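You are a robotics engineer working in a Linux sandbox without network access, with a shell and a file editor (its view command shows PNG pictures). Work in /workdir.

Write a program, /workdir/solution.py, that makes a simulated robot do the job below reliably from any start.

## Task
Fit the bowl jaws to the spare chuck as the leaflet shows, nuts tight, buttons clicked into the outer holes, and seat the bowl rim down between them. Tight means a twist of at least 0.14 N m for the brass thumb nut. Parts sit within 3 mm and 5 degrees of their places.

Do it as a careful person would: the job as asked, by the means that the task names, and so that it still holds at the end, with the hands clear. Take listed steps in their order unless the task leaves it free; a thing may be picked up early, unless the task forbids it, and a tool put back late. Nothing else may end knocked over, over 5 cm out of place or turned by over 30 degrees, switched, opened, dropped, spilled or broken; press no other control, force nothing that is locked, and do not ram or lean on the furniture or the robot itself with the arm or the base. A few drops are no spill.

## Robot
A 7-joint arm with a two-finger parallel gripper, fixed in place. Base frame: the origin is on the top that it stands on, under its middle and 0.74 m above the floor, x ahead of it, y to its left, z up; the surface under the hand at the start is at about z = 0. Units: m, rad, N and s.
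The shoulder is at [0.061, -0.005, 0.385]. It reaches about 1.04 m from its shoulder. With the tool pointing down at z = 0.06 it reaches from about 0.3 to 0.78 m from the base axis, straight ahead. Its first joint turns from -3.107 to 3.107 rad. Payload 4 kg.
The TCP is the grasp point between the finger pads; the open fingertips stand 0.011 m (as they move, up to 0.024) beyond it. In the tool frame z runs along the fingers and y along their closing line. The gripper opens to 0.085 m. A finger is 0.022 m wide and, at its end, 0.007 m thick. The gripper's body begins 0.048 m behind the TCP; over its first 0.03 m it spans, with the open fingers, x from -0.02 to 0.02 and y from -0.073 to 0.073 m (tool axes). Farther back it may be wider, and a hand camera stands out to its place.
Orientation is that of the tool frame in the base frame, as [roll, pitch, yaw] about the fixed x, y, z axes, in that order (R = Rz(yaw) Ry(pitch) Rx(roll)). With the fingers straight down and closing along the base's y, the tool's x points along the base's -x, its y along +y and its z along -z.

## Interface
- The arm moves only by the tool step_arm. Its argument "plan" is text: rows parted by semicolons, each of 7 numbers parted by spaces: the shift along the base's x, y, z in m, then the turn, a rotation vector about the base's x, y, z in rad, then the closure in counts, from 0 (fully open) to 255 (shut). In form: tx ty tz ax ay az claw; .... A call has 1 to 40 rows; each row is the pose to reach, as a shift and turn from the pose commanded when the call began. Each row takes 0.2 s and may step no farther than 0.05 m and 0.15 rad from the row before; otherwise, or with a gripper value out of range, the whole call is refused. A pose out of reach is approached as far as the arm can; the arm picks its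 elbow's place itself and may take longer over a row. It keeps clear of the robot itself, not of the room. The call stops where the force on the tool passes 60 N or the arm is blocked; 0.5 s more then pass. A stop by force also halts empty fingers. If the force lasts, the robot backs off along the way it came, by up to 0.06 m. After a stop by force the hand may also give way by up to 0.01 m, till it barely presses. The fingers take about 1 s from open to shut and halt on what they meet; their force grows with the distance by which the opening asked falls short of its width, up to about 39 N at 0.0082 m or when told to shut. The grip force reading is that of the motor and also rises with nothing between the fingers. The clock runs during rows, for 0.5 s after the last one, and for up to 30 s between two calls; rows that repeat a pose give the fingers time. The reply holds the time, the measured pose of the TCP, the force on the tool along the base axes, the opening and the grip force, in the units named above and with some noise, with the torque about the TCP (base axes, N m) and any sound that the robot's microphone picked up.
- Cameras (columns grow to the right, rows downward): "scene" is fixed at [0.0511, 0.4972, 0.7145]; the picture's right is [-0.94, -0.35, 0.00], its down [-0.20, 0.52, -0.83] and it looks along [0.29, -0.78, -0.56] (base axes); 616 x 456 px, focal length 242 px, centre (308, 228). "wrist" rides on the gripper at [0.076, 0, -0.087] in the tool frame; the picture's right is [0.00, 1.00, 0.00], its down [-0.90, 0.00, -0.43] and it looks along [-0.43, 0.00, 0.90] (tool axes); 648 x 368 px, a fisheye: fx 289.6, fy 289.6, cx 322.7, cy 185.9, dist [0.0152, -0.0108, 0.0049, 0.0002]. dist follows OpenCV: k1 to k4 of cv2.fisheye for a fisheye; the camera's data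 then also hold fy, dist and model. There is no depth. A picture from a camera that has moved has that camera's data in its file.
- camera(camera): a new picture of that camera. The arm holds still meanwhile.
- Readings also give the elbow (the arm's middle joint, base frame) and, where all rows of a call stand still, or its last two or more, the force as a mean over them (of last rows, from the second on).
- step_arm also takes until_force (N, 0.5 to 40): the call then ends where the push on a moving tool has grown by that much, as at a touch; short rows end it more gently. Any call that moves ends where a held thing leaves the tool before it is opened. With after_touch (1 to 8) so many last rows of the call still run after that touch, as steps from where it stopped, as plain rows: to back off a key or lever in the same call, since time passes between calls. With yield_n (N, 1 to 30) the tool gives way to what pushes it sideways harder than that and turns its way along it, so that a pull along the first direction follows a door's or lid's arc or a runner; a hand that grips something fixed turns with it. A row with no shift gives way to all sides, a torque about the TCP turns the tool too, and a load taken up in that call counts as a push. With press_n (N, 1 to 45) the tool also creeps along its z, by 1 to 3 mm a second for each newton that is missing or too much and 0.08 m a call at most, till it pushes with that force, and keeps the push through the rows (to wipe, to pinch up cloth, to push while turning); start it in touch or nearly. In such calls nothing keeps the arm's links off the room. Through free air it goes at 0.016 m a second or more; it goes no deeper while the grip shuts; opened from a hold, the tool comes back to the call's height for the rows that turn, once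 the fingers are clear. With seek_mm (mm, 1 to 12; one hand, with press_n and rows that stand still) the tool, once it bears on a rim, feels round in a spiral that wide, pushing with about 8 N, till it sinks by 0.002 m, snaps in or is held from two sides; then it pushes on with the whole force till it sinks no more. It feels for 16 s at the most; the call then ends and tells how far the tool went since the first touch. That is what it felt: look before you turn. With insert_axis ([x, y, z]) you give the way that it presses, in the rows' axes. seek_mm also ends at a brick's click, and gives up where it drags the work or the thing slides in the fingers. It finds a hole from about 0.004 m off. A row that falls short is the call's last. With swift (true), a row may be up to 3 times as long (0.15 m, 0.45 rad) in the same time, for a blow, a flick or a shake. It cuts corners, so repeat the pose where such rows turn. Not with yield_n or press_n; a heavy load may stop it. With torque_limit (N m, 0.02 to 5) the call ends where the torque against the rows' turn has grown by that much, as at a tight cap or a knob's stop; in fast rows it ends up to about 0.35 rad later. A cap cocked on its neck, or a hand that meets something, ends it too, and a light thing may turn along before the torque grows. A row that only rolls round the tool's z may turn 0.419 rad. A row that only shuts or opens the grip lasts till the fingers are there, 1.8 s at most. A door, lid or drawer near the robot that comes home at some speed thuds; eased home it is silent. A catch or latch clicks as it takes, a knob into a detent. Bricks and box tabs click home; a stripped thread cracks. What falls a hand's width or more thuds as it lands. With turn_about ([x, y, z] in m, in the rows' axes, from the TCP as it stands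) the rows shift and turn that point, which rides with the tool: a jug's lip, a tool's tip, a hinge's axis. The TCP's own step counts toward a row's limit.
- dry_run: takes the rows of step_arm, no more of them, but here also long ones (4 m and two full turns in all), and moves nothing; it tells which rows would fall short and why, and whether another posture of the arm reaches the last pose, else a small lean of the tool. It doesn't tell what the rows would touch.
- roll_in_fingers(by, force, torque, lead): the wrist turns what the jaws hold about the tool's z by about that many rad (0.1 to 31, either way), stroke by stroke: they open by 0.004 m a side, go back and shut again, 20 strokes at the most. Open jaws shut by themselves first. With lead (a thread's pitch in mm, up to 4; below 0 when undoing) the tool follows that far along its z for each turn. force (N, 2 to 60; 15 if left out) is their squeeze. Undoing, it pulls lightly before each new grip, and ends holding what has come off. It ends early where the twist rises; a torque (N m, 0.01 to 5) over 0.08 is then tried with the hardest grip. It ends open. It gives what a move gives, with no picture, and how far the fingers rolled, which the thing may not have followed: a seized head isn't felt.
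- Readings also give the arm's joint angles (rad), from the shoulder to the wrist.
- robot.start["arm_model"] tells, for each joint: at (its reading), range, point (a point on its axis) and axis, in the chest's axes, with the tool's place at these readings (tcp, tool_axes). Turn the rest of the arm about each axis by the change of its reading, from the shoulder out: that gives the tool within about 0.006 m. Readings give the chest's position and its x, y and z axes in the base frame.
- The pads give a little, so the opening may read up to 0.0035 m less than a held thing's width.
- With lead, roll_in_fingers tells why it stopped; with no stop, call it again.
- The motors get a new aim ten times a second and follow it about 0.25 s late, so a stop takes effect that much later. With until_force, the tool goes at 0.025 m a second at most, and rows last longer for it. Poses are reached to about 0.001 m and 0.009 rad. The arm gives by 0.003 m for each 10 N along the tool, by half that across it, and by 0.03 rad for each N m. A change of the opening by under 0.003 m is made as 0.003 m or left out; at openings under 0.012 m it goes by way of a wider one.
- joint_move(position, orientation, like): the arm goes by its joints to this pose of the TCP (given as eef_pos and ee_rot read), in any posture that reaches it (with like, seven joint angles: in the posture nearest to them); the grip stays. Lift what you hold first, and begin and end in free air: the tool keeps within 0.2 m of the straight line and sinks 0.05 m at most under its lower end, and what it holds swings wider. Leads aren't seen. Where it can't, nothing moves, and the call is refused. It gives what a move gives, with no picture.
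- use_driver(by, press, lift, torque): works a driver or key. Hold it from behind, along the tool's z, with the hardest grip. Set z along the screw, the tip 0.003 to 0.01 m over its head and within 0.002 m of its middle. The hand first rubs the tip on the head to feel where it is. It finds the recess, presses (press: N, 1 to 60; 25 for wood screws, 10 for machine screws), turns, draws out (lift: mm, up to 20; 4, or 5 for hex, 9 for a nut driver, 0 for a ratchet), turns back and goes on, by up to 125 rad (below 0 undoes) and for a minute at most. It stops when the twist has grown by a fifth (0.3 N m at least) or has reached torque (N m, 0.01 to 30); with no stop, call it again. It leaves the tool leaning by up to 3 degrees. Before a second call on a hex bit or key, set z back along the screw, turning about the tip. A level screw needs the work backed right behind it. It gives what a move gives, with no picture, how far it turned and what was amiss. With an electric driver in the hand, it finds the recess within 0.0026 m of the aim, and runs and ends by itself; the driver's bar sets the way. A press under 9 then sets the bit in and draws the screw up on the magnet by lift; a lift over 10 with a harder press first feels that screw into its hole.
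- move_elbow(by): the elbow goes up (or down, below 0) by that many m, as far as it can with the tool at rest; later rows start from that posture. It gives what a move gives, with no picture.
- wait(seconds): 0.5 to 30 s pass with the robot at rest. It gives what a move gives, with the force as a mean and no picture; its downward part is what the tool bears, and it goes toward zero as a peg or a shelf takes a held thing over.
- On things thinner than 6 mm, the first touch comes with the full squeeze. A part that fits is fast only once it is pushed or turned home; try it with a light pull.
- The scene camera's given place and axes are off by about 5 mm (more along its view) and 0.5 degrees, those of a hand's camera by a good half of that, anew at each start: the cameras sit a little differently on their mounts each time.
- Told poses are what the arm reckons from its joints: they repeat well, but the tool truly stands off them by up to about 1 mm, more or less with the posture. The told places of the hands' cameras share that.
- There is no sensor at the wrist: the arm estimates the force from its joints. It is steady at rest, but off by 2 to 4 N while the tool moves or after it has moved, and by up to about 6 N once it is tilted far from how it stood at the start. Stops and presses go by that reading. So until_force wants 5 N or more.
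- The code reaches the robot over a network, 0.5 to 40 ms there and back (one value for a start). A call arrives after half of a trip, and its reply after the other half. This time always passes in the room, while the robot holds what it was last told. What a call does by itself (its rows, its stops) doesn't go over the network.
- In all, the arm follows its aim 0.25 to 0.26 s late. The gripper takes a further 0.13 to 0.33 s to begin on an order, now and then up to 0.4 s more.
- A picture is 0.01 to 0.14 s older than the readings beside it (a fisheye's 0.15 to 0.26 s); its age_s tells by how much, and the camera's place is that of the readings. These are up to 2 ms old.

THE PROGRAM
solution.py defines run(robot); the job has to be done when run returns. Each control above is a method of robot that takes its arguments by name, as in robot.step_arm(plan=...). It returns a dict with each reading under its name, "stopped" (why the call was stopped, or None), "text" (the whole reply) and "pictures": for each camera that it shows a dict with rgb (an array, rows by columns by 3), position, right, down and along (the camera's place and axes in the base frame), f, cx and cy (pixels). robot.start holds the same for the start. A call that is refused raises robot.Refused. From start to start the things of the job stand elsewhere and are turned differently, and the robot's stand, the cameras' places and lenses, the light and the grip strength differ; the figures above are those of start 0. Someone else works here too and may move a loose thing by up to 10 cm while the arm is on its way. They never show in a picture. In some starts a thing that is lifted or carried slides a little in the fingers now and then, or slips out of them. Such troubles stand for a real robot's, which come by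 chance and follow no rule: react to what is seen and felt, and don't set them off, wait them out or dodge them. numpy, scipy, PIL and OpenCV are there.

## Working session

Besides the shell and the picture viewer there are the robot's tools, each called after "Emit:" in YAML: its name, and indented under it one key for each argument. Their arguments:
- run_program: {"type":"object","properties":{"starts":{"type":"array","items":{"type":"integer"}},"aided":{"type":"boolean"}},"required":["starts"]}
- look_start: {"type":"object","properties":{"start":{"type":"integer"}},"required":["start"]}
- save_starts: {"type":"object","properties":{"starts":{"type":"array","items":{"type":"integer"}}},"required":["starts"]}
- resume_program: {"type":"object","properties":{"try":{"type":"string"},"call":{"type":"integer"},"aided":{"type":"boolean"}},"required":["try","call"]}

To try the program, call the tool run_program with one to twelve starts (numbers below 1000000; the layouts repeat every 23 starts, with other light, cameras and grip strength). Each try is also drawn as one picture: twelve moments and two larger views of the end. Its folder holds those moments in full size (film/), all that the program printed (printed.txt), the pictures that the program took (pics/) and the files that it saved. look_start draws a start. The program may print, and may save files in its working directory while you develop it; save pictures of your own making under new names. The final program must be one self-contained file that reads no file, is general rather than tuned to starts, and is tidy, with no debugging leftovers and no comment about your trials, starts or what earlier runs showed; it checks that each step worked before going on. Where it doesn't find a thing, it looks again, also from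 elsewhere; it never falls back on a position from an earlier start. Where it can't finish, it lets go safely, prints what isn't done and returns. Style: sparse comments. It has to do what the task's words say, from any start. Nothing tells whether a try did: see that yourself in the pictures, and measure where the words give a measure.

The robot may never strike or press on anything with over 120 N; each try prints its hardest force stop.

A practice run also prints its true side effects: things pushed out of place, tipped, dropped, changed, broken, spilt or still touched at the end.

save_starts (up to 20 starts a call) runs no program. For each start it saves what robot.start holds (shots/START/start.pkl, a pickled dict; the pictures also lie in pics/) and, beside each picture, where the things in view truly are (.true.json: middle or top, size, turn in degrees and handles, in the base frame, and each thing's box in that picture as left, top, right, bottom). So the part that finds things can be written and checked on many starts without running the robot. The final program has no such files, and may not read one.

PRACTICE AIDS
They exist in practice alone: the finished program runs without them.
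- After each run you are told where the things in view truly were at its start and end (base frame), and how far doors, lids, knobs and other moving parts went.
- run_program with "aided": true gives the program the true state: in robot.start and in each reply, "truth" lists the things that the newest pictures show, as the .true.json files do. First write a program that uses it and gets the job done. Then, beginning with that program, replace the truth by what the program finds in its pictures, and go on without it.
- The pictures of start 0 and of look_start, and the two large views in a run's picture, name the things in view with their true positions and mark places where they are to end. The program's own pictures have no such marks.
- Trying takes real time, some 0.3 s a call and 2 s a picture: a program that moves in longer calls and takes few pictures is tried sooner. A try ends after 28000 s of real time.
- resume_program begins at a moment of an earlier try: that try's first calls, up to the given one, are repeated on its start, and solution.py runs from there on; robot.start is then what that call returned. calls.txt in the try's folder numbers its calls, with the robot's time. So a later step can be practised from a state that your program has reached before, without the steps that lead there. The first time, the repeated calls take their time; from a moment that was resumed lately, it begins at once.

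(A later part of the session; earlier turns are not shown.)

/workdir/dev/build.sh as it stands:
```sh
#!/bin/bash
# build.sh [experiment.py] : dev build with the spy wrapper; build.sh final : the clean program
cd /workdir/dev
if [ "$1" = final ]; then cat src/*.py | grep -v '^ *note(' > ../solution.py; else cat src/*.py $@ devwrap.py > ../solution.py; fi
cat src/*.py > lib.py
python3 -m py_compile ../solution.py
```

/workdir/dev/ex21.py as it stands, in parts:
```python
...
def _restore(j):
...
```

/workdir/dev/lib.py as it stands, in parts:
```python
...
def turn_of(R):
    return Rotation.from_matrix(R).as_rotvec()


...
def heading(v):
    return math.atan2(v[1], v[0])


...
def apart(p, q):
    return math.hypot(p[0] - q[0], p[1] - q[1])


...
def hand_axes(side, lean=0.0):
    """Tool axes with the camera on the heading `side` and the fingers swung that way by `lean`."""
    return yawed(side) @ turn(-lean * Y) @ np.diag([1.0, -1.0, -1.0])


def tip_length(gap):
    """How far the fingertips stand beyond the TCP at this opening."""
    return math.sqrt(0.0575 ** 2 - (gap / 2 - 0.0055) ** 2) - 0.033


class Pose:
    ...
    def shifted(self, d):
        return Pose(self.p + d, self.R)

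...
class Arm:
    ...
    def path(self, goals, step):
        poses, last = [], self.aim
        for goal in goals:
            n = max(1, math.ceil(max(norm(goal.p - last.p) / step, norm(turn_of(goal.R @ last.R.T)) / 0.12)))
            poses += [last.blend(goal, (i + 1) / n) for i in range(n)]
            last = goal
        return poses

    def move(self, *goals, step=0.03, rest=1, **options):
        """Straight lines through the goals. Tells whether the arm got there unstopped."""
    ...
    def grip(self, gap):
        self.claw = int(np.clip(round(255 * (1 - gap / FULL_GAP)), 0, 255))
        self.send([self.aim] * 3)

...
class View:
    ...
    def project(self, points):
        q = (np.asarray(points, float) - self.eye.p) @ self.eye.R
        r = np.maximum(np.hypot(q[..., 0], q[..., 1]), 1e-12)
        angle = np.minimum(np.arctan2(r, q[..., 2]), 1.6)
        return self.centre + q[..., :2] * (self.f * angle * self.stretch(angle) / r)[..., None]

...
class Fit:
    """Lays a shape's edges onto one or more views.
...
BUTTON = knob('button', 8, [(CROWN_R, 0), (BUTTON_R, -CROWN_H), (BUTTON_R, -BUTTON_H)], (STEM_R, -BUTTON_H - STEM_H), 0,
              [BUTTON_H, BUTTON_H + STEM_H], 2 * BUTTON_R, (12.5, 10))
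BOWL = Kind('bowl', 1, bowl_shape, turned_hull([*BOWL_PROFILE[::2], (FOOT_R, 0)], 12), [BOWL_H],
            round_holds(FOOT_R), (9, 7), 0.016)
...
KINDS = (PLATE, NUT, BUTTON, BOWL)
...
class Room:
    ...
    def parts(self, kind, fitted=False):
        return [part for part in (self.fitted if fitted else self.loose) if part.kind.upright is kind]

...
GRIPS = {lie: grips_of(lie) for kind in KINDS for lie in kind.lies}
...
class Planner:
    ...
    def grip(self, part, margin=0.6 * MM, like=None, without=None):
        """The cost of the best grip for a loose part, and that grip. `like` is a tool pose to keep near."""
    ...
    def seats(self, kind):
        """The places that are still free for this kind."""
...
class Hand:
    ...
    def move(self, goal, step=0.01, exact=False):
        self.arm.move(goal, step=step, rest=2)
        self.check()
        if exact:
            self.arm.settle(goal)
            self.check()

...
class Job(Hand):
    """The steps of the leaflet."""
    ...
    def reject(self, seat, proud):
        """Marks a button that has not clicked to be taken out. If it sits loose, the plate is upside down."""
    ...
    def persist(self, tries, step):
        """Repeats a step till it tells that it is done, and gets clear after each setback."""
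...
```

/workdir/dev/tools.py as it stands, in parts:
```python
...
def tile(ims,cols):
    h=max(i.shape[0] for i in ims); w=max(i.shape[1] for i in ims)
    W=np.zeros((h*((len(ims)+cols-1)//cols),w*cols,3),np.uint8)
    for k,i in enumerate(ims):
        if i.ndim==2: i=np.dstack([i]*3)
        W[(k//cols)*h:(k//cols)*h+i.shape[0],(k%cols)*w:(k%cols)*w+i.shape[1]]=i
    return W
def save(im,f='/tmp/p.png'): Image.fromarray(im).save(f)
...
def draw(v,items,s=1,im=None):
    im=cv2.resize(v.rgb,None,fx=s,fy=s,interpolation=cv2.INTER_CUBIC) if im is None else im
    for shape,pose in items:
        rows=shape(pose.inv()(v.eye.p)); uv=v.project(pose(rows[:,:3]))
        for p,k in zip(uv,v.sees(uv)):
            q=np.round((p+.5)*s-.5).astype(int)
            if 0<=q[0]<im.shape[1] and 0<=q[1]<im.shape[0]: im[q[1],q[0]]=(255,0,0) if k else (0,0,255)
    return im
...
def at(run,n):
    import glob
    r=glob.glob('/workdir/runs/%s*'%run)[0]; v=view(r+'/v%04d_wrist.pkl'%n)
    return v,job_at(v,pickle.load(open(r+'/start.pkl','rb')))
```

```bash
cd /workdir/dev && cat mkres.py; echo ------; tail -20 ex21.py | cut -c1-200; echo ------; tail -20 ex23.py | cut -c1-200; echo -----; cat ex19.py; echo -----; cat devwrap.py; ls ../runs | tail -30
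```

```text
import sys,glob,pickle,base64
r=glob.glob('/workdir/runs/%s*'%sys.argv[1])[0]
o=pickle.load(open(r+'/v%04d_wrist.pkl'%int(sys.argv[2]),'rb')); st=pickle.load(open(r+'/start.pkl','rb'))
blob=base64.b64encode(pickle.dumps((o['world'],o['mount'],{k:st[k] for k in ('arm_model','chest position','chest axes')}))).decode()
print('''

import base64, pickle
_W, _M, _S = pickle.loads(base64.b64decode(%r))
_kin = Kinematics.__init__
Kinematics.__init__ = lambda self, start: _kin(self, _S)


def _restore(j):
    P = lambda p: None if p is None else Pose(*p)
    K = {k.name + "'" * i: l for k in KINDS for i, l in enumerate(k.lies)}
    w, r = _W, j.room
    j.arm.mount = Pose(*_M)
    r.chuck, r.leaflet, r.pegs = P(w['chuck']), P(w['leaflet']), w['pegs']
    r.boards = {k: P(b) for k, b in w['boards'].items()}
    r.loose = [Part(K[n], P(p)) for n, p in w['loose']]
    r.fitted = [Part(K[n], P(p)) for n, p in w['fitted']]
    r.pegs = [p if isinstance(p, tuple) else r.boards[JAW_BOARD].inv()(p) for p in w['pegs']]
    r.rebuild()
'''%blob)
------
    arm.move(Pose(arm.pose.p, arm.aim.R), step=0.004)
    self.release(0.02)
    for attempt in range(3):
        seat, height, tilt = self.inspect(BUTTON, seat)
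        print(attempt, arm.clicks, height, tilt / DEG)
        if arm.clicks and height < 1.5 * MM and tilt < (2.5 + attempt) * DEG:
            return seat
        over = Pose(seat.p + tip_length(0) * Z, R)
        self.travel(over.shifted((height + 0.01) * Z))
        arm.grip(0)
        self.move(over.shifted((height + 0.004) * Z), exact=True)
        rest = arm.force
        self.touch(-0.008 * Z, 0.001)
        self.press(rest, 25 if arm.clicks else 50, over.p[2] - 3 * MM)
        self.move(over.shifted(0.012 * Z), step=0.005)
        arm.grip(0.03)


Job.do = _do
Job.withdraw = lambda self: None
------
            for roll in (0, 1):
                # the camera looks inward, tilted from the vertical by `look`
                R = hand_axes(a * DEG, 0) if roll == 0 else hand_axes(a * DEG + math.pi, 0)
                R = turn(look * toward(a * DEG + math.pi / 2)) @ R @ turn(-0.445 * Y).T.T if False else R
                lean = (look - 0.445) if roll == 0 else (look + 0.445)
                R = hand_axes(a * DEG, -lean) if roll == 0 else hand_axes(a * DEG + math.pi, lean)
                pose = Pose(point - R @ arm.mount(Z * 0.19), R)
                if best is None and self.planner.effort(pose, spheres, clearance, 0.012) is not None:
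                    best = pose
                    print(a, look / DEG, roll)
        if best is not None:
            try:
                self.travel(best)
                self.look()
            except Setback as why:
                print(why)


Job.do = _do
Job.withdraw = lambda self: None
-----


_offer = Job.offer
_S = dict(rng=None)


def _offer2(self, seat, hover):
    if _S['rng'] is None:
        rng = _S['rng'] = np.random.default_rng(int(abs(self.room.chuck.p[0]) * 1e6))
        _S['todo'] = {(PLATE, int(rng.integers(0, 2))), (PLATE, int(rng.integers(2, 4))), (NUT, int(rng.integers(0, 4))), (BUTTON, int(rng.integers(0, 8)))}
    rng = _S['rng']
    key = (self.kind, len(self.room.parts(self.kind, True)))
    if key in _S['todo']:
        _S['todo'].remove(key)
        goal = (seat @ self.held.inv()).shifted((hover + 0.022) * Z)
        d = norm((goal.p - self.arm.pose.p)[:2])
        p = self.arm.pose.blend(goal, float(np.clip(1 - rng.uniform(0.0, 0.08) / d, 0, 1)))
        p = Pose(at_height(p.p, 0.15), p.R @ turn(rng.uniform(-0.3, 0.3) * Y))
        self.travel(self.planner.spanned(p))
        note('DROP', self.arm.pose.p)
        self.arm.grip(FULL_GAP)
        self.arm.gap = 0
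        self.check_grip()
    return _offer(self, seat, hover)


Job.offer = _offer2
_persist = Job.persist
Job.persist = lambda self, n, step: _persist(self, min(n, 10), step)
-----


import pickle as _pickle
_run = run
QUIET = False


class _Spy:
    def __init__(self, robot):
        self._r, self.start, self.Refused, self._n, self._k = robot, robot.start, robot.Refused, 0, 0
        self._last = robot.start
        self._log = open('log.txt', 'w')
        _pickle.dump({k: v for k, v in robot.start.items() if k != 'pictures'}, open('start.pkl', 'wb'))

    def __getattr__(self, name):
        def call(**kw):
            self._k += 1
            o = getattr(self._r, name)(**kw)
            short = {k: v for k, v in kw.items() if k != 'plan'}
            if 'plan' in kw:
                rows = kw['plan'].split(';')
                short['rows'] = (len(rows), rows[-1])
            if name == 'camera':
                pic = o['pictures'][kw['camera']]
                _pickle.dump(dict(pic=pic, state={k: v for k, v in self._last.items() if k not in ('pictures', 'truth')}, truth=o.get('truth'),
                                  mount=(_ARM[0].mount.p, _ARM[0].mount.R) if _ARM else None, world=_world()), open('v%04d_%s.pkl' % (self._k, kw['camera']), 'wb'))
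                self.truth = o.get('truth')
                self._log.write('%d camera %s\n' % (self._k, kw['camera']))
            else:
                if 'eef_pos' in o:
                    self._last = o
                text = ' | '.join(l for l in o['text'].split('\n') if not l.startswith(('chest', 'elbow', 'joints allow', 'truth')))
                self._log.write('%d %s %s\n     -> %s\n' % (self._k, name, short, text))
            self._log.flush()
            return o
        return call


def _name(k):
    return k.name + "'" * k.upright.lies.index(k)


def _world():
    if not _JOB:
        return None
    j = _JOB[0]; r = j.room; P = lambda p: None if p is None else (p.p, p.R)
    return dict(chuck=P(r.chuck), leaflet=P(r.leaflet), boards={k: P(v) for k, v in r.boards.items()}, pegs=r.pegs,
                loose=[(_name(p.kind), P(p.pose)) for p in r.loose], fitted=[(p.kind.name, P(p.pose)) for p in r.fitted],
                held=P(j.held), kind=j.kind and _name(j.kind), grip=j.grip and GRIPS[j.kind].index(j.grip))


_JOB = []
_jinit = Hand.__init__


def _jinit2(self, robot):
    _jinit(self, robot)
    _JOB[:] = [self]


Hand.__init__ = _jinit2
_ARM = []
_init = Arm.__init__


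def _init2(self, robot):
    _init(self, robot)
    _ARM[:] = [self]


Arm.__init__ = _init2


def run(robot):
    import builtins
    spy = _Spy(robot)
    _print = builtins.print

    def both(*a, **k):
        if not (QUIET and str(a[0]).startswith('Trying')):
            _print('[%d]' % spy._k, *a, **k)
        _print('##', *a, file=spy._log)
    globals()['print'] = both

    def note(*a):
        _print('##', *[round(float(x), 4) if isinstance(x, (float, np.floating)) else x.round(4) if isinstance(x, np.ndarray) else x for x in a], file=spy._log)
    globals()['note'] = note
    np.set_printoptions(precision=4, suppress=True, linewidth=200)
    _run(spy)
033_start620
034_start622
034_start624
034_start626
034_start628
034_start630
034_start632
034_start634
034_start636
034_start638
034_start640
034_start642
034_start644
035_start184
035_start185
035_start186
035_start187
035_start188
035_start189
035_start190
035_start191
035_start192
035_start193
035_start194
035_start195
036_start189
037_start189
038_start189
039_start189
040_start632
```

```bash
cd /workdir/dev && cat lg.sh notes.sh; sed -n '755,800p' ../runs/035_start189/calls.txt | cut -c1-170; sed -n '505,520p' ../runs/034_start632/calls.txt | cut -c1-170
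```

```text
#!/bin/bash
# lg.sh RUN FROM TO : short log lines
awk -v a=$2 -v b=$3 '/^[0-9]+ /{n=$1} n>=a && n<=b' /workdir/runs/$1*/log.txt | sed -E "s/joint angles[^|]*//g; s/grip_force[^|]*//; s/mean force[^|]*//; s/moment[^|]*//; s/time_s[^|]*//; s/'like.*//; s/'orientation.*//; s/contact_force/F/; s/eef_pos/p/; s/finger_gap/g/; s/; the commanded pose.*//; s/0\.00000/0/g; s/(\.[0-9]{4})[0-9]+/\1/g; s/\| *//g" | awk '/^ +->/{printf "%s\n",$0; next} /^[0-9]+ camera|^##/{print; next} {printf "%s",$0}' | grep -v -E '^[0-9]+ wait' | sed -E 's/ +/ /g' | cut -c1-${4:-230}
#!/bin/bash
# notes.sh RUN : the notes of a try with the numbers of their calls
awk '/^[0-9]+ /{n=$1} /^##/{ $1=""; print n ":" $0 }' /workdir/runs/$1*/log.txt | cut -c1-${2:-170}
755 1901.3 s step_arm
756 1902.8 s step_arm
757 1904.3 s step_arm
758 1905.7 s joint_move
759 1910.6 s joint_move
760 1911.6 s joint_move
761 1912.6 s wait
762 1912.6 s camera
763 1914.2 s step_arm
764 1915.2 s wait
765 1915.2 s camera
766 1916.3 s step_arm
767 1918.9 s step_arm
768 1927.9 s step_arm
769 1929.0 s step_arm
770 1930.1 s step_arm
771 1931.2 s step_arm
772 1932.3 s step_arm
773 1933.4 s step_arm
774 1934.5 s step_arm
775 1935.6 s step_arm
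776 1936.7 s step_arm
777 1937.8 s step_arm
778 1938.9 s step_arm
779 1940.0 s step_arm
780 1941.1 s step_arm
781 1942.2 s step_arm
782 1943.3 s step_arm
783 1944.4 s step_arm
784 1945.5 s step_arm
785 1947.0 s step_arm
786 1949.0 s step_arm
787 1950.5 s step_arm
788 1951.5 s wait
789 1951.5 s camera
790 1952.7 s joint_move
791 1954.2 s step_arm
792 1955.3 s step_arm
793 1957.2 s step_arm
794 1958.3 s step_arm
795 1959.4 s step_arm
796 1960.5 s step_arm
797 1961.6 s step_arm
798 1962.7 s step_arm
799 1963.8 s step_arm
800 1964.9 s step_arm
505 1409.1 s step_arm
506 1410.8 s step_arm
507 1412.5 s step_arm
508 1414.1 s step_arm
509 1418.1 s joint_move
510 1419.1 s wait
511 1421.0 s step_arm
512 1422.7 s step_arm
513 1424.7 s step_arm
514 1426.4 s joint_move
515 1427.4 s wait
516 1427.5 s camera
517 1429.9 s joint_move
518 1430.9 s wait
519 1431.0 s camera
520 1433.4 s joint_move
```

```bash
cd /workdir/dev && ./lg.sh 035_start189 764 830 200 | cut -c1-200 | grep -v "^[0-9]* camera" | head -80; tail -42 ex21.py | head -24 | cut -c1-200
```

```text
    K = {k.name + "'" * i: l for k in KINDS for i, l in enumerate(k.lies)}
    w, r = _W, j.room
    j.arm.mount = Pose(*_M)
    r.chuck, r.leaflet, r.pegs = P(w['chuck']), P(w['leaflet']), w['pegs']
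    r.boards = {k: P(b) for k, b in w['boards'].items()}
    r.loose = [Part(K[n], P(p)) for n, p in w['loose']]
    r.fitted = [Part(K[n], P(p)) for n, p in w['fitted']]
    r.pegs = [p if isinstance(p, tuple) else r.boards[JAW_BOARD].inv()(p) for p in w['pegs']]
    r.rebuild()



def _do(self):
    arm, room = self.arm, self.room
    _restore(self)
    print(self.arm.robot.start['text'].replace('\n', ' | ')[:700])
    room.loose = [p for p in room.loose if p.kind is BOWL]
    room.fitted = [p for p in room.fitted if not (p.kind is BUTTON and apart(p.middle, arm.pose.p) < 0.012)]
    seat = min(self.planner.seats(BUTTON), key=lambda s: apart(s.p, self.arm.pose.p))
    arm.claw = 255
    self.kind, self.grip = BUTTON, GRIPS[BUTTON][0]
    R = hand_axes(heading(arm.pose.R[:, 0]))
    arm.move(Pose(arm.pose.p, arm.aim.R), step=0.004)
    self.release(0.02)awk: fatal: cannot open file `/workdir/runs/035_start189*/log.txt' for reading: No such file or directory
```

```bash
cd /workdir/dev && for r in 037 038 039; do echo == $r; head -3 ../runs/${r}_start189/calls.txt; cat ../runs/${r}_start189/printed.txt | cut -c1-400 | head; ./notes.sh ${r}_start189 | head -20; done; grep -n "_do\|def " ex20.py ex21.py ex22.py | cut -c1-150; tail -25 ex22.py | cut -c1-200
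```

```text
== 037
1 1.0 s wait
2 1.0 s camera
3 3.1 s step_arm
[0] time_s: 1927.9 | eef_pos: [0.4651, 0.1282, 0.1269] | ee_rot: [-3.124, -0.095, 0.793] | contact_force: [1.2, -2.5, 1.5] | mean force: [0.45, -2.5, 7.26] | moment: [0.5, 0.25, -0.02] | finger_gap: 0.016 | grip_force: 32.3 | joint angles: [0.213, 0.67, -0.065, 2.005, -0.059, 0.396, 0.585] | elbow: [0.3159, 0.0497, 0.7149] | joints allow a turn about the tool's z of: [4.712, -3.665] | the tool wen
[0] [465.1 128.2 126.9] [ 1.2 -2.5  1.5] 0 0.016
[1] [465.1 128.2 126.8] [ 0.9 -2.3  3.5] 0 0.016
[2] [465.1 128.1 125.8] [ 0.1 -2.4  7. ] 0 0.016
[3] [465.1 128.1 125.7] [-0.3 -2.5  8.3] 0 0.016
[4] [465.1 128.1 125.3] [-1.3 -2.7 12.2] 0 0.016
[5] [464.9 128.2 124. ] [-0.1 -2.3 12.7] 0 0.016
[6] [464.9 128.2 123.9] [-0.5 -2.5 14.9] 0 0.016
[7] [465.3 128.2 123.6] [-1.3 -3.1 18.5] 0 0.016
[8] [465.8 128.7 123.2] [-1.6 -2.5 20.3] 0 0.016
: time_s: 1927.9 | eef_pos: [0.4651, 0.1282, 0.1269] | ee_rot: [-3.124, -0.095, 0.793] | contact_force: [1.2, -2.5, 1.5] | mean force: [0.45, -2.5, 7.26] | moment: [0.5, 
: [465.1 128.2 126.9] [ 1.2 -2.5 1.5] 0 0.016
1: [465.1 128.2 126.8] [ 0.9 -2.3 3.5] 0 0.016
2: [465.1 128.1 125.8] [ 0.1 -2.4 7. ] 0 0.016
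3: [465.1 128.1 125.7] [-0.3 -2.5 8.3] 0 0.016
4: [465.1 128.1 125.3] [-1.3 -2.7 12.2] 0 0.016
5: [464.9 128.2 124. ] [-0.1 -2.3 12.7] 0 0.016
6: [464.9 128.2 123.9] [-0.5 -2.5 14.9] 0 0.016
7: [465.3 128.2 123.6] [-1.3 -3.1 18.5] 0 0.016
8: [465.8 128.7 123.2] [-1.6 -2.5 20.3] 0 0.016
9: [465.5 128.5 122.8] [-1.8 -1.7 22.7] 0 0.016
10: [465.5 128.5 122.7] [-1.2 -1.5 24.2] 0 0.016
11: [465.7 128.5 122.4] [-1.7 -1.8 26.2] 0 0.016
12: [466.2 128.5 121.8] [-1. -2.1 29.4] 0 0.016
13: [466.1 128.5 121. ] [-0.7 -1.9 27.6] 0 0.016
14: [465.3 128.7 115.3] [ 0.6 -1.2 21. ] 1 0.016
15: [465.3 128.7 115.3] [-0.7 -1.4 24. ] 1 0.016
16: [465.3 128.7 115.2] [-1.3 -1.6 26.3] 1 0.016
17: [465.2 128.7 115.2] [-0.9 -1.6 30. ] 1 0.016
23: The jaws are fitted and the bowl is seated.
== 038
1 1.0 s wait
2 1.0 s camera
3 3.1 s step_arm
[0] time_s: 1945.5 | eef_pos: [0.4663, 0.1294, 0.1153] | ee_rot: [-3.133, -0.105, 0.794] | contact_force: [-0.1, -1.8, 28.2] | mean force: [-0.11, -1.77, 28.33] | moment: [0.27, 0.42, 0.18] | finger_gap: 0.016 | grip_force: 32.3 | joint angles: [0.216, 0.695, -0.063, 2.018, -0.056, 0.346, 0.583] | elbow: [0.3239, 0.0527, 0.7079] | joints allow a turn about the tool's z of: [4.712, -3.665] | chest 
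[5] 0 0 0.002141753747554556 3.240682817963516
[30] 1 1 5.264502438107055e-05 1.5904159954398118
[30] The jaws are fitted and the bowl is seated.
: time_s: 1945.5 | eef_pos: [0.4663, 0.1294, 0.1153] | ee_rot: [-3.133, -0.105, 0.794] | contact_force: [-0.1, -1.8, 28.2] | mean force: [-0.11, -1.77, 28.33] | moment: [
5: sight 0.80 122 [-0.3777 0.0361]
5: inspect button 0.74 72 [ 0.9373 -0.1885 2.1418] 3.2407
5: 0 0 0.002141753747554556 3.240682817963516
25: pushed 2.5636 3 [-4. -2.5 36.6]
30: sight 0.90 141 [-0.0958 0.0649]
30: inspect button 0.90 73 [-0.3406 -0.2481 0.0526] 1.5904
30: 1 1 5.264502438107055e-05 1.5904159954398118
30: The jaws are fitted and the bowl is seated.
== 039
1 1.0 s wait
2 1.0 s camera
3 3.1 s step_arm
[0] time_s: 1977.0 | eef_pos: [0.4664, 0.128, 0.1339] | ee_rot: [3.136, -0.02, 0.787] | contact_force: [-2.7, -3.8, 52.6] | mean force: [-2.61, -3.73, 52.38] | moment: [0.25, 0.74, 0.1] | finger_gap: 0.0 | grip_force: 22.4 | joint angles: [0.3, 0.672, 0.003, 1.943, -0.016, 0.51, 0.504] | elbow: [0.3119, 0.0717, 0.7139] | joints allow a turn about the tool's z of: [4.538, -3.665] | chest position: 
[1] [466.5 128.  133.8] [-2.8 -3.9 53.7] 0
[12] The jaws are fitted and the bowl is seated.
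: time_s: 1977.0 | eef_pos: [0.4664, 0.128, 0.1339] | ee_rot: [3.136, -0.02, 0.787] | contact_force: [-2.7, -3.8, 52.6] | mean force: [-2.61, -3.73, 52.38] | moment: [0.2
1: [466.5 128. 133.8] [-2.8 -3.9 53.7] 0
12: The jaws are fitted and the bowl is seated.
ex20.py:3:def _do(self):
ex20.py:20:Job.do = _do
ex21.py:9:def _restore(j):
ex21.py:23:def _do(self):
ex21.py:51:Job.do = _do
ex22.py:9:def _restore(j):
ex22.py:23:def _do(self):
ex22.py:42:Job.do = _do
    r.rebuild()



def _do(self):
    arm, room = self.arm, self.room
    print(self.arm.robot.start['text'].replace('\n', ' | ')[:700])
    arm.claw = 255
    for i in range(8):
        arm.move(Pose(arm.aim.p - (0 if i else 0) * Z, arm.aim.R), rest=2)
        print(arm.pose.p * 1000, arm.force, arm.clicks)
        break
    arm.shift(0.03 * Z)
    arm.grip(0.05)
    for side, lean in ((0.8, 0.0), (2.3, 0.6), (-0.8, 0.6)):
        R = hand_axes(side, lean)
        spot = NOMINAL_MOUNT(unit([0, -0.12, 1]) * 0.16)
        pose = Pose(np.array([0.464, 0.128, 0.095]) - R @ spot, R)
        pose = Pose(at_height(pose.p, max(pose.p[2], 0.14)), R)
        arm.swing(pose)
        self.look()


Job.do = _do
Job.withdraw = lambda self: None
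```

```bash
cd /workdir/dev && grep -n " 197[4-9]\.[0-9] s" ../runs/035_start189/calls.txt; cat ../runs/035_start189/printed.txt; head -21 ex21.py > ex24.py; cat >> ex24.py <<'EOF'


def _do(self):
    arm, room = self.arm, self.room
    _restore(self)
    room.loose = [p for p in room.loose if p.kind is BOWL]
    room.fitted = [p for p in room.fitted if not (p.kind is BUTTON and apart(p.middle, arm.pose.p) < 0.012)]
    print([len(room.parts(k, True)) for k in KINDS])
    seat = min(self.planner.seats(BUTTON), key=lambda s: apart(s.p, self.arm.pose.p))
    arm.claw = 255
    self.kind, self.grip = BUTTON, GRIPS[BUTTON][0]
    R = hand_axes(heading(arm.pose.R[:, 0]))
    over = Pose(seat.p + tip_length(0) * Z, R)
    arm.move(Pose(arm.pose.p, arm.aim.R), step=0.004)

    def first():
        if not self.offers:
            self.offers = 1
            proud = arm.pose.p[2] - over.p[2]
            self.move(over.shifted(0.014 * Z), step=0.005)
            arm.grip(0.03)
            self.reject(seat, proud)
        return True
    self.persist(3, first)
    while any(map(self.room.unfitted, KINDS)):
        self.persist(24, self.advance)


Job.do = _do
EOF
./build.sh ex24.py && echo built
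```

```text
809:809 1974.8 s step_arm
810:810 1975.9 s step_arm
811:811 1977.0 s step_arm
812:812 1979.1 s step_arm
Trying again: a jaw plate is upside down.
Trying again: the jaw plate slipped out of the fingers.
Trying again: a button is not where it was.
The jaws are fitted and the bowl is seated.
built
```

Emit:
resume_program:
  try: "035_start189"
  call: 811

```text
start 189: the program ran to its end; ended at 2201 s after 181 calls; force stops 0; side effects: none; picture: runs/041_start189/film.png
truly, at the start (base frame, m): spare chuck middle [0.501, 0.074, 0.051], turned -123.0 degrees; jaw plate middle [0.23, -0.233, 0.02], turned -140.0 degrees; jaw plate middle [0.409, -0.112, 0.023], turned -160.0 degrees; jaw plate middle [0.18, -0.08, 0.02], turned -104.0 degrees; jaw plate middle [0.376, -0.025, 0.023], turned -145.0 degrees; turned bowl middle [0.628, 0.278, 0.046], turned 37.0 degrees; brass thumb nut middle [0.316, -0.286, 0.025], turned -105.0 degrees; rubber button middle [0.663, 0.105, 0.022], turned 37.0 degrees; rubber button middle [0.703, 0.135, 0.022], turned 37.0 degrees; brass thumb nut middle [0.373, -0.229, 0.025], turned 38.0 degrees; rubber button middle [0.743, 0.165, 0.022], turned 37.0 degrees; rubber button middle [0.783, 0.194, 0.022], turned 37.0 degrees; brass thumb nut middle [0.42, -0.192, 0.025], turned 38.0 degrees; rubber button middle [0.633, 0.145, 0.022], turned 37.0 degrees; rubber button middle [0.673, 0.175, 0.022], turned 37.0 degrees; brass thumb nut middle [0.467, -0.155, 0.025], turned 38.0 degrees
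truly, at the end (base frame, m): spare chuck middle [0.501, 0.074, 0.051], turned -123.0 degrees; jaw plate middle [0.461, 0.1, 0.085], turned 57.0 degrees; jaw plate middle [0.54, 0.048, 0.085], turned -123.0 degrees; jaw plate middle [0.527, 0.113, 0.085], turned -33.0 degrees; jaw plate middle [0.475, 0.034, 0.085], turned 147.0 degrees; turned bowl middle [0.501, 0.073, 0.118], turned 22.0 degrees; rubber button middle [0.437, 0.086, 0.094], turned 21.0 degrees; rubber button middle [0.448, 0.037, 0.094], turned -8.0 degrees; rubber button middle [0.537, 0.021, 0.094], turned -38.0 degrees; rubber button middle [0.465, 0.128, 0.094], turned 53.0 degrees; rubber button middle [0.555, 0.11, 0.094], turned 21.0 degrees; rubber button middle [0.564, 0.062, 0.094], turned -23.0 degrees; rubber button middle [0.49, 0.01, 0.093], turned -65.0 degrees; rubber button middle [0.513, 0.138, 0.094], turned 66.0 degrees; bowl jaws leaflet middle [0.367, 0.302, 0.133], turned 45.0 degrees; button board middle [0.663, 0.23, 0.009], turned 37.0 degrees
[0] [4, 4, 6, 0]
[3] Trying again: a button has not clicked in.
[178] The jaws are fitted and the bowl is seated.
```

```bash
cd /workdir/dev && ./notes.sh 041_start189 | head -70
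```

```text
: [4, 4, 6, 0]
3: reject 3.5636
3: Trying again: a button has not clicked in.
13: located button 0 [0.4645 0.128 0.106 ]
13: grip 0.016 0.0 0.0 True
22: feel 0.89 37 [ 0. -0.221 1.0598] [-0. 0. -0.] 0.0156
22: sight 0.84 144 [-0.4666 0.0513]
22: offer [ -0.5417 -0.188 -22.3 ]
25: feel 0.92 38 [ 0. -0.1376 0.7923] [-0. 0. -0.] 0.0156
25: sight 0.75 101 [0.0354 0.0178]
25: offer [ 0.5937 -0.1702 -0.3 ]
28: lower 8.5011 [ 1.5 -1.6 1.4]
41: pushed 2.7011 3 [-2.3 -0.9 24.3]
46: sight 0.85 125 [0.235 0.0951]
46: inspect button 0.94 72 [-0.3501 -0.3284 -0.2358] 1.82
50: board 1.00 1.00 114 [-0.5074 0.6761]
50: board 0.00 0.00 0 [0. 0.]
50: search [0]
53: board 1.00 1.00 44 [-0.4247 0.5368]
53: board 0.00 0.00 0 [0. 0.]
53: search [0]
56: board 0.90 0.85 102 [-0.6057 0.5917]
56: board 0.00 0.00 0 [0. 0.]
56: search [0]
59: board 1.00 1.00 62 [-0.1106 0.0542]
59: board 0.64 0.73 11 [-0.4335 -0.8474]
59: sight 0.88 166 [-0.5677 -0.3278]
59: search [0]
62: board 0.90 0.90 94 [-0.1956 0.2727]
62: board 0.00 0.00 0 [0. 0.]
62: search [0]
65: board 1.00 1.00 62 [-0.0926 -0.1075]
65: board 1.00 1.00 58 [-0.1802 -0.2014]
65: sight 0.76 338 [0.2805 0.0417]
65: search [1]
72: located button 0 [0.4894 0.0102 0.106 ]
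72: grip 0.016 0.0 0.0 True
82: feel 0.77 39 [ 0. -0.1537 -0.1174] [-0. 0. 0.] 0.0156
82: sight 0.66 134 [ 0.0938 -0.1328]
82: offer [ -0.0369 -0.1067 -22.2005]
85: feel 0.90 39 [ 0. -0.1789 -0.1708] [0. 0. 0.] 0.0156
85: sight 0.70 91 [-0.1595 0.2212]
85: offer [-0.1964 0.1145 0.0995]
87: lower 5.9985 [ 3.4 -0.2 -2.3]
95: pushed 2.5985 3 [-1.8 -0.6 12.8]
100: sight 0.69 128 [0.0523 0.1303]
100: inspect button 0.86 72 [-1.2539 0.7591 -2.392 ] 5.4084
112: pushed 2.5636 0 [-2.9 -1.1 25.1]
117: sight 0.74 154 [-0.1101 0.2606]
117: inspect button 0.81 72 [-1.4642 0.8118 -3.3049] 6.1399
130: pushed 2.5636 0 [-3.4 -0.1 26.7]
135: sight 0.64 149 [0.0769 0.0444]
135: inspect button 0.81 72 [-1.1506 0.5728 -3.1744] 4.7334
147: pushed 2.5636 0 [-3.6 0.2 25.8]
152: sight 0.71 153 [0.0195 0.1248]
152: inspect button 0.79 72 [-1.0336 0.5466 -2.8833] 4.3144
159: located bowl 0 [0.6277 0.278 0.074 ]
159: grip 0.0432 0.0 0.0 True
169: feel 0.64 100 [ 0. -0.0843 -0.2449] [ 0. 0. -0.] 0.0436
169: sight 0.81 100 [-0.4644 -0.7477]
169: offer [ -0.2864 -0.8416 -21.9 ]
172: feel 0.63 100 [ 0. -0.1616 -0.2165] [ 0. 0. -0.] 0.0436
172: sight 0.91 99 [ 0.3629 -0.1132]
172: offer [0.1765 0.2451 0.3 ]
174: lower -0.0999 [ 1.5 -1.3 1.5]
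178: sight 0.85 139 [0.2366 0.0449]
178: inspect bowl 0.87 130 [ 0.9673 -0.0878 0.6327] 0.4472
178: The jaws are fitted and the bowl is seated.
```

```bash
cd /workdir/dev && cat tools.py | head -50; cat > /tmp/v.py <<'EOF'
import sys; sys.path.insert(0,'/workdir/dev')
from tools import *
ims=[]
for n in (46,100,117,152):
    v,j=at('041_start189',n)
    im=v.rgb[100:330,180:470]
    ims.append(cv2.resize(im,None,fx=2.2,fy=2.2,interpolation=cv2.INTER_CUBIC))
from PIL import Image
Image.fromarray(np.vstack([np.hstack(ims[:2]),np.hstack(ims[2:])])).save('/tmp/p.png')
EOF
python3 /tmp/v.py
```

```text
import sys,pickle,glob,json
sys.path.insert(0,'/workdir/dev')
from base import *
from PIL import Image
def load(f):
    o=pickle.load(open(f,'rb')); c=Cam(o['pictures']['wrist']); c.o=o; return c
def rect(c,ctr,z,half,res,yaw=0):
    n=int(2*half/res); g=(np.arange(n)-n/2+.5)*res
    X,Y=np.meshgrid(g,-g)
    P=np.stack([X,Y,0*X],-1)@rz(yaw).T+[ctr[0],ctr[1],z]
    uv=c.project(P).astype(np.float32)
    return cv2.remap(c.rgb,uv[...,0],uv[...,1],cv2.INTER_CUBIC)
def grid(im,half,res,step=0.01):
    im=im.copy(); n=im.shape[0]
    for k in range(-int(half/step),int(half/step)+1):
        i=int(round(n/2-.5+k*step/res))
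        if 0<=i<n:
            col=np.array([255,0,0]) if k==0 else np.array([0,255,255])
            im[i,:]=im[i,:]*.6+col*.4; im[:,i]=im[:,i]*.6+col*.4
    return im
def tile(ims,cols):
    h=max(i.shape[0] for i in ims); w=max(i.shape[1] for i in ims)
    W=np.zeros((h*((len(ims)+cols-1)//cols),w*cols,3),np.uint8)
    for k,i in enumerate(ims):
        if i.ndim==2: i=np.dstack([i]*3)
        W[(k//cols)*h:(k//cols)*h+i.shape[0],(k%cols)*w:(k%cols)*w+i.shape[1]]=i
    return W
def save(im,f='/tmp/p.png'): Image.fromarray(im).save(f)
import importlib, lib as L
def tool(st): return L.Pose(st['eef_pos'],L.Rotation.from_euler('xyz',st['ee_rot']).as_matrix())
def view(f, mount=None):
    o=pickle.load(open(f,'rb'))
    if 'pic' in o:
        m=mount or (L.Pose(*o['mount']) if o.get('mount') else L.NOMINAL_MOUNT)
        v=L.View(o['pic'],tool(o['state']),m,o['state']['finger_gap']); v.o=o
    else:
        st=o.get('state',o); v=L.View(o['pictures']['wrist'],tool(st),mount or L.NOMINAL_MOUNT,st['finger_gap']); v.o=o
    return v
def draw(v,items,s=1,im=None):
    im=cv2.resize(v.rgb,None,fx=s,fy=s,interpolation=cv2.INTER_CUBIC) if im is None else im
    for shape,pose in items:
        rows=shape(pose.inv()(v.eye.p)); uv=v.project(pose(rows[:,:3]))
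        for p,k in zip(uv,v.sees(uv)):
            q=np.round((p+.5)*s-.5).astype(int)
            if 0<=q[0]<im.shape[1] and 0<=q[1]<im.shape[0]: im[q[1],q[0]]=(255,0,0) if k else (0,0,255)
    return im
np.set_printoptions(precision=4, suppress=True, linewidth=200)

def job_at(v,start):
    class R: pass
```

View /tmp/p.png

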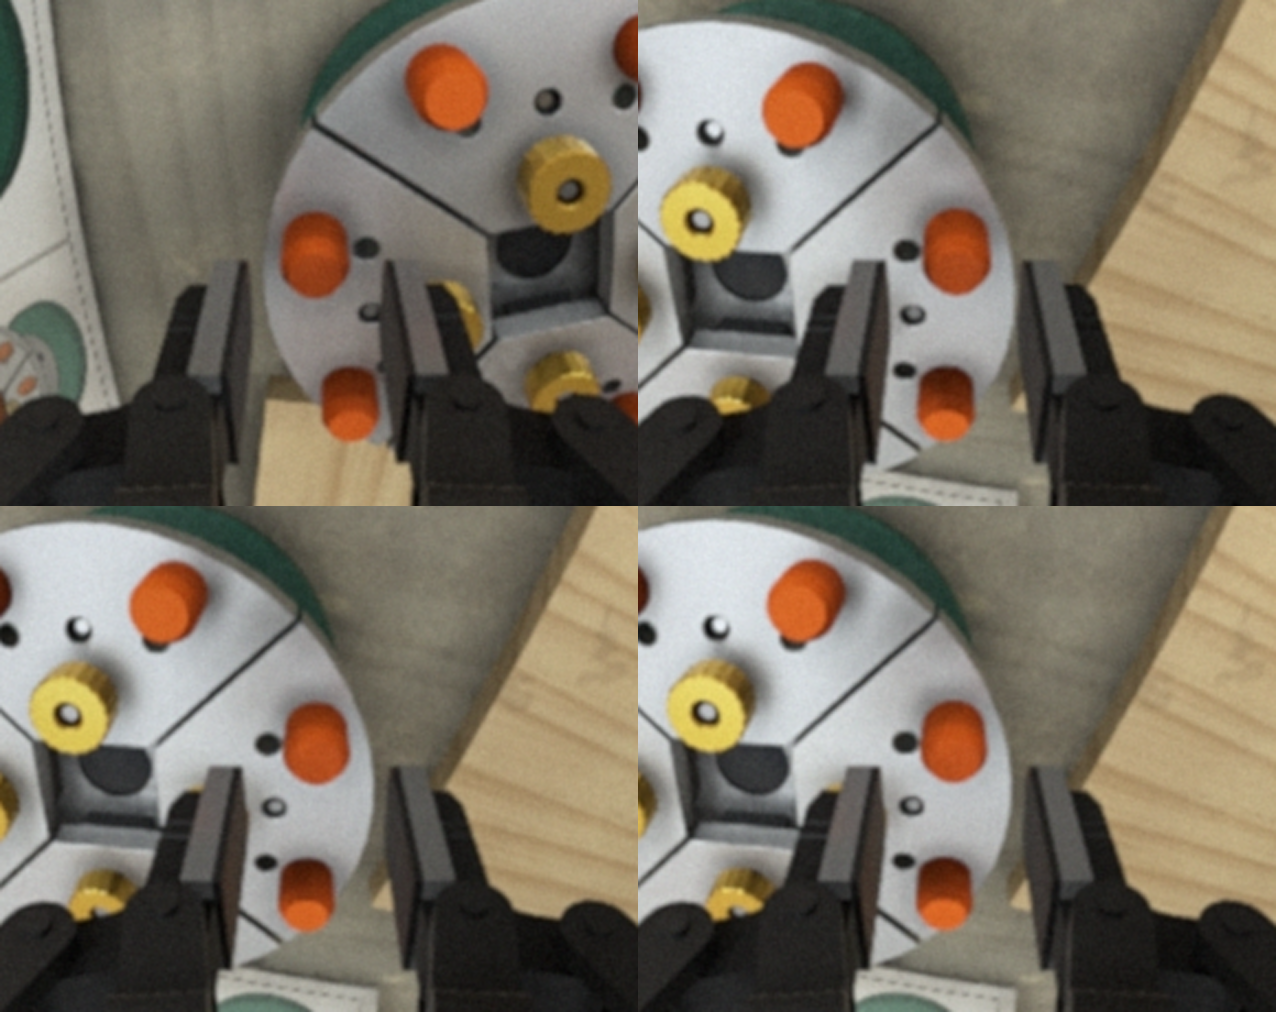

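```bash
cd /workdir/dev && sed -n 50,80p tools.py; cat > /tmp/v.py <<'EOF'
import sys; sys.path.insert(0,'/workdir/dev')
from tools import *
import functools
ims=[]
vs={}
for n in (46,59,65,69,72,100,117,135,152,169,172,178):
    try: v,j=at('041_start189',n)
    except Exception as e: print(n,e); continue
    vs[n]=v
    seat=L.Pose([0.4894,0.0102,0.106])
    foot=L.BUTTON.height*L.Z
    shape=functools.partial(L.placed,L.BUTTON.shape,L.Pose(foot))
    f=L.Fit([v],shape,L.Pose(seat.p-foot),[0.002,0.002,0.0001,0.1,0.1,0])
    print(n,'%.2f %d'%(f.match,f.count),(f.pose.p-seat.p+foot)*1000,L.turn_of(f.pose.R)/L.DEG)
    uv=v.project(seat.p-0.005*L.Z).astype(int)
    im=draw(v,[(shape,f.pose)],5)
    x,y=np.clip(uv,[40,40],[600,320])*5
    ims.append(im[y-160:y+160,x-160:x+160])
save(tile(ims,4))
for group in ((59,65,69,72),(100,117,135,152,169,172,178),(152,169,178)):
    f=L.Fit([vs[n] for n in group if n in vs],shape,L.Pose(seat.p-foot),[0.002,0.002,0.002,0.1,0.1,0])
    print(group,'%.2f %d'%(f.match,f.count),(f.pose.p-seat.p+foot)*1000,L.turn_of(f.pose.R)/L.DEG)
EOF
python3 /tmp/v.py
```

```text
    class R: pass
    R.start=start; j=L.Job(R); w=v.o['world']; P=lambda p: None if p is None else L.Pose(*p); K={k.name+"'"*i:l for k in L.KINDS for i,l in enumerate(k.lies)}
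    j.arm.read(v.o['state']); j.arm.mount=L.Pose(*v.o['mount']); r=j.room
    r.chuck,r.leaflet=P(w['chuck']),P(w['leaflet']); r.boards={k:P(b) for k,b in w['boards'].items()}; r.pegs=[p if isinstance(p,tuple) else r.boards[L.JAW_BOARD].inv()(p) for p in w['pegs']]
    r.loose=[L.Part(K[n],P(p)) for n,p in w['loose']]; r.fitted=[L.Part(K[n],P(p)) for n,p in w['fitted']]; r.rebuild()
    j.held=P(w['held']); j.kind=K.get(w['kind']); j.grip=None if w['grip'] is None else L.GRIPS[j.kind][min(w['grip'],len(L.GRIPS[j.kind])-1)]
    return j
L.note=lambda *a: print(*[x.round(3) if isinstance(x,np.ndarray) else x for x in a])
def at(run,n):
    import glob
    r=glob.glob('/workdir/runs/%s*'%run)[0]; v=view(r+'/v%04d_wrist.pkl'%n)
    return v,job_at(v,pickle.load(open(r+'/start.pkl','rb')))
46 0.00 0 [0. 0. 0.] [0. 0. 0.]
59 0.00 0 [0. 0. 0.] [0. 0. 0.]
65 0.79 72 [-0.4478 -0.0605  0.0002] [-4.3096  3.5579 -0.1107]
69 0.96 72 [-0.0023 -0.0232  0.0059] [-0.4572 -0.4971 -0.0014]
72 0.94 72 [ 0.6127 -0.2531  0.0098] [-0.9987 -1.8507 -0.0009]
100 0.90 72 [ 0.323  -0.1695  0.0115] [-1.9473 -2.9787 -0.0022]
117 0.88 72 [0.3509 0.0754 0.0077] [-0.3778 -2.4785 -0.017 ]
135 0.88 72 [0.4166 0.1412 0.0088] [-0.5377 -1.3334 -0.0012]
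152 0.88 72 [0.3294 0.3265 0.0087] [-0.4266 -1.3641  0.0005]
169 0.28 72 [ 0.4735  1.5305 -0.0027] [-2.5831  0.8797 -0.3989]
172 0.25 53 [-0.7661 -0.3181  0.0015] [ 1.663  -0.6792  0.0914]
178 0.73 73 [0.3912 0.2228 0.0032] [ 1.202  -0.9392 -0.0051]
(59, 65, 69, 72) 0.86 217 [-0.1754  0.0214 -0.3792] [-0.4681  0.3163  0.0009]
(100, 117, 135, 152, 169, 172, 178) 0.64 488 [ 0.5687 -0.0156  0.6762] [-0.6126 -0.8376 -0.0005]
(152, 169, 178) 0.56 216 [0.6005 0.2072 0.7416] [ 0.0349 -0.5511  0.002 ]
```

View /tmp/p.png

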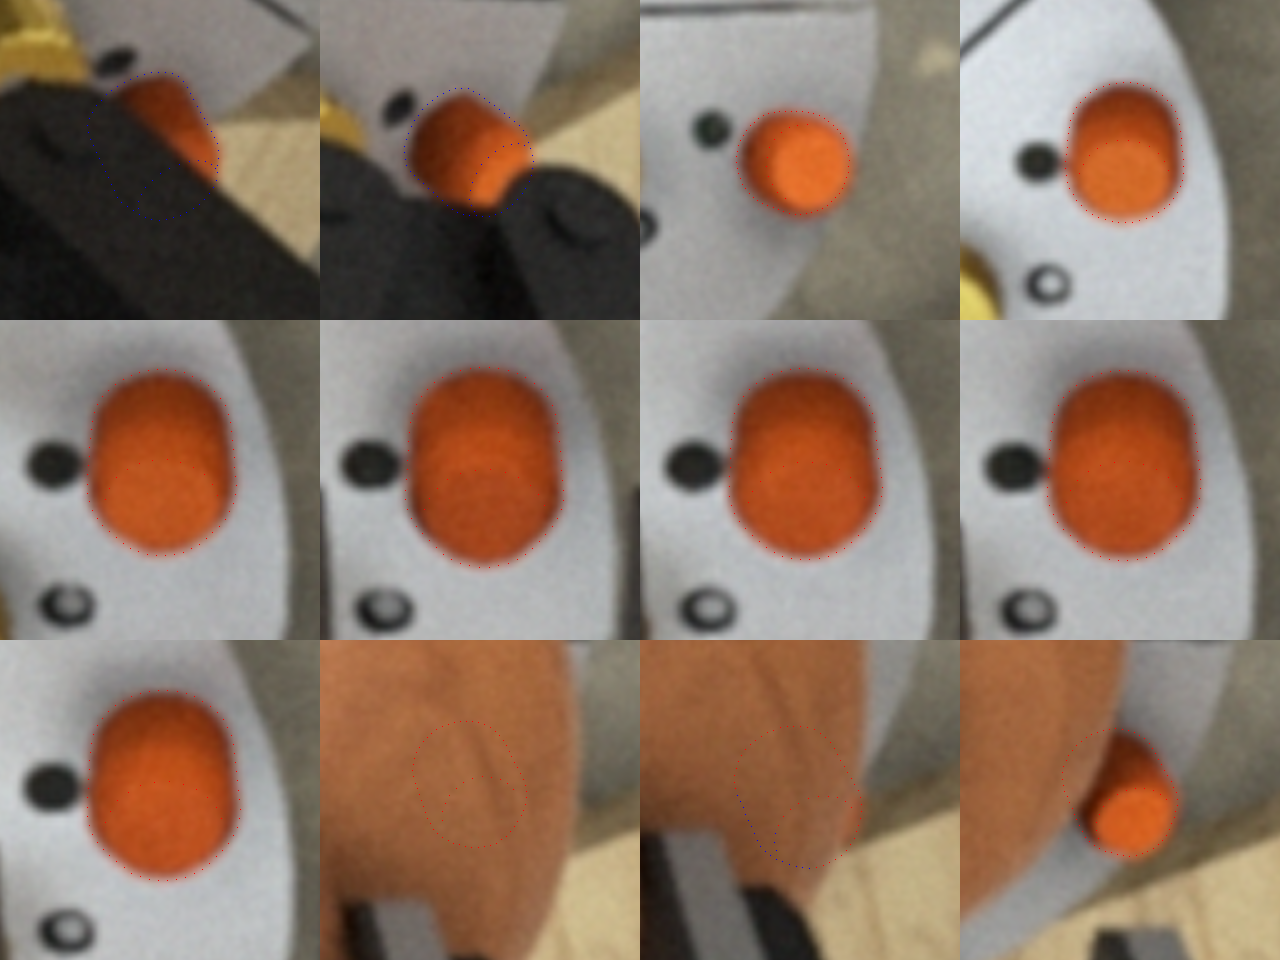

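```bash
cd /workdir/runs && cat 03[3-6]*/log.txt 2>/dev/null | grep "^## inspect button" | python3 -c "
import sys,re,numpy as np
R=[]
for l in sys.stdin:
    v=re.findall(r'-?\d+\.?\d*(?:e-?\d+)?',l)
    if len(v)==6: R.append(list(map(float,v)))
R=np.array(R); print(len(R)); 
print('height',np.percentile(R[:,4],[0,1,5,25,50,75,95,99,100]).round(2))
print('tilt',np.percentile(R[:,5],[0,25,50,75,90,95,99,100]).round(2))
print(R[(R[:,5]>3)|(abs(R[:,4])>1.5)].round(2))
"
```

```text
95
height [-2.05 -1.57 -1.04 -0.54 -0.2   0.13  1.11  5.16  5.38]
tilt [0.25 1.03 1.61 2.51 3.99 4.98 6.12 6.7 ]
[[ 7.10e-01  7.30e+01  1.70e-01 -1.05e+00  4.80e-01  3.61e+00]
 [ 9.60e-01  7.20e+01  1.70e-01  4.00e-02  5.38e+00  5.60e-01]
 [ 7.50e-01  7.30e+01 -4.40e-01 -8.80e-01 -9.30e-01  3.33e+00]
 [ 5.40e-01  7.20e+01  9.80e-01  1.44e+00  9.90e-01  6.09e+00]
 [ 5.80e-01  7.30e+01  6.00e-02  1.28e+00  7.00e-01  4.40e+00]
 [ 5.00e-01  7.20e+01 -1.00e-02  1.67e+00  4.70e-01  5.88e+00]
 [ 6.00e-01  7.30e+01  1.60e-01  1.27e+00  6.70e-01  4.42e+00]
 [ 9.40e-01  7.20e+01 -1.84e+00  3.60e-01  2.12e+00  6.70e+00]
 [ 7.90e-01  7.20e+01 -5.10e-01 -7.70e-01 -5.90e-01  3.06e+00]
 [ 9.00e-01  7.20e+01 -1.30e-01  2.20e-01  5.14e+00  9.00e-01]
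 [ 6.80e-01  7.20e+01 -5.80e-01 -8.70e-01 -1.90e-01  3.51e+00]
 [ 6.30e-01  7.30e+01 -6.20e-01 -1.06e+00 -7.70e-01  4.24e+00]
 [ 6.60e-01  7.30e+01 -5.30e-01 -8.90e-01 -2.60e-01  3.60e+00]
 [ 5.80e-01  7.30e+01  7.00e-02  1.40e+00 -1.10e-01  4.87e+00]
 [ 6.30e-01  7.30e+01 -5.00e-02  1.43e+00 -8.60e-01  4.93e+00]
 [ 5.80e-01  7.20e+01  2.70e-01  1.66e+00 -2.40e-01  5.87e+00]
 [ 6.00e-01  7.30e+01  2.60e-01  1.45e+00 -5.50e-01  5.11e+00]
 [ 7.00e-01  7.30e+01 -1.00e-01  1.06e+00 -2.05e+00  3.63e+00]
 [ 7.00e-01  7.30e+01  3.60e-01  7.20e-01 -1.54e+00  2.71e+00]
 [ 8.80e-01  7.20e+01  2.50e-01 -6.40e-01  1.60e+00  2.21e+00]
 [ 8.10e-01  7.20e+01 -9.30e-01 -1.00e-02 -5.30e-01  3.20e+00]]
```

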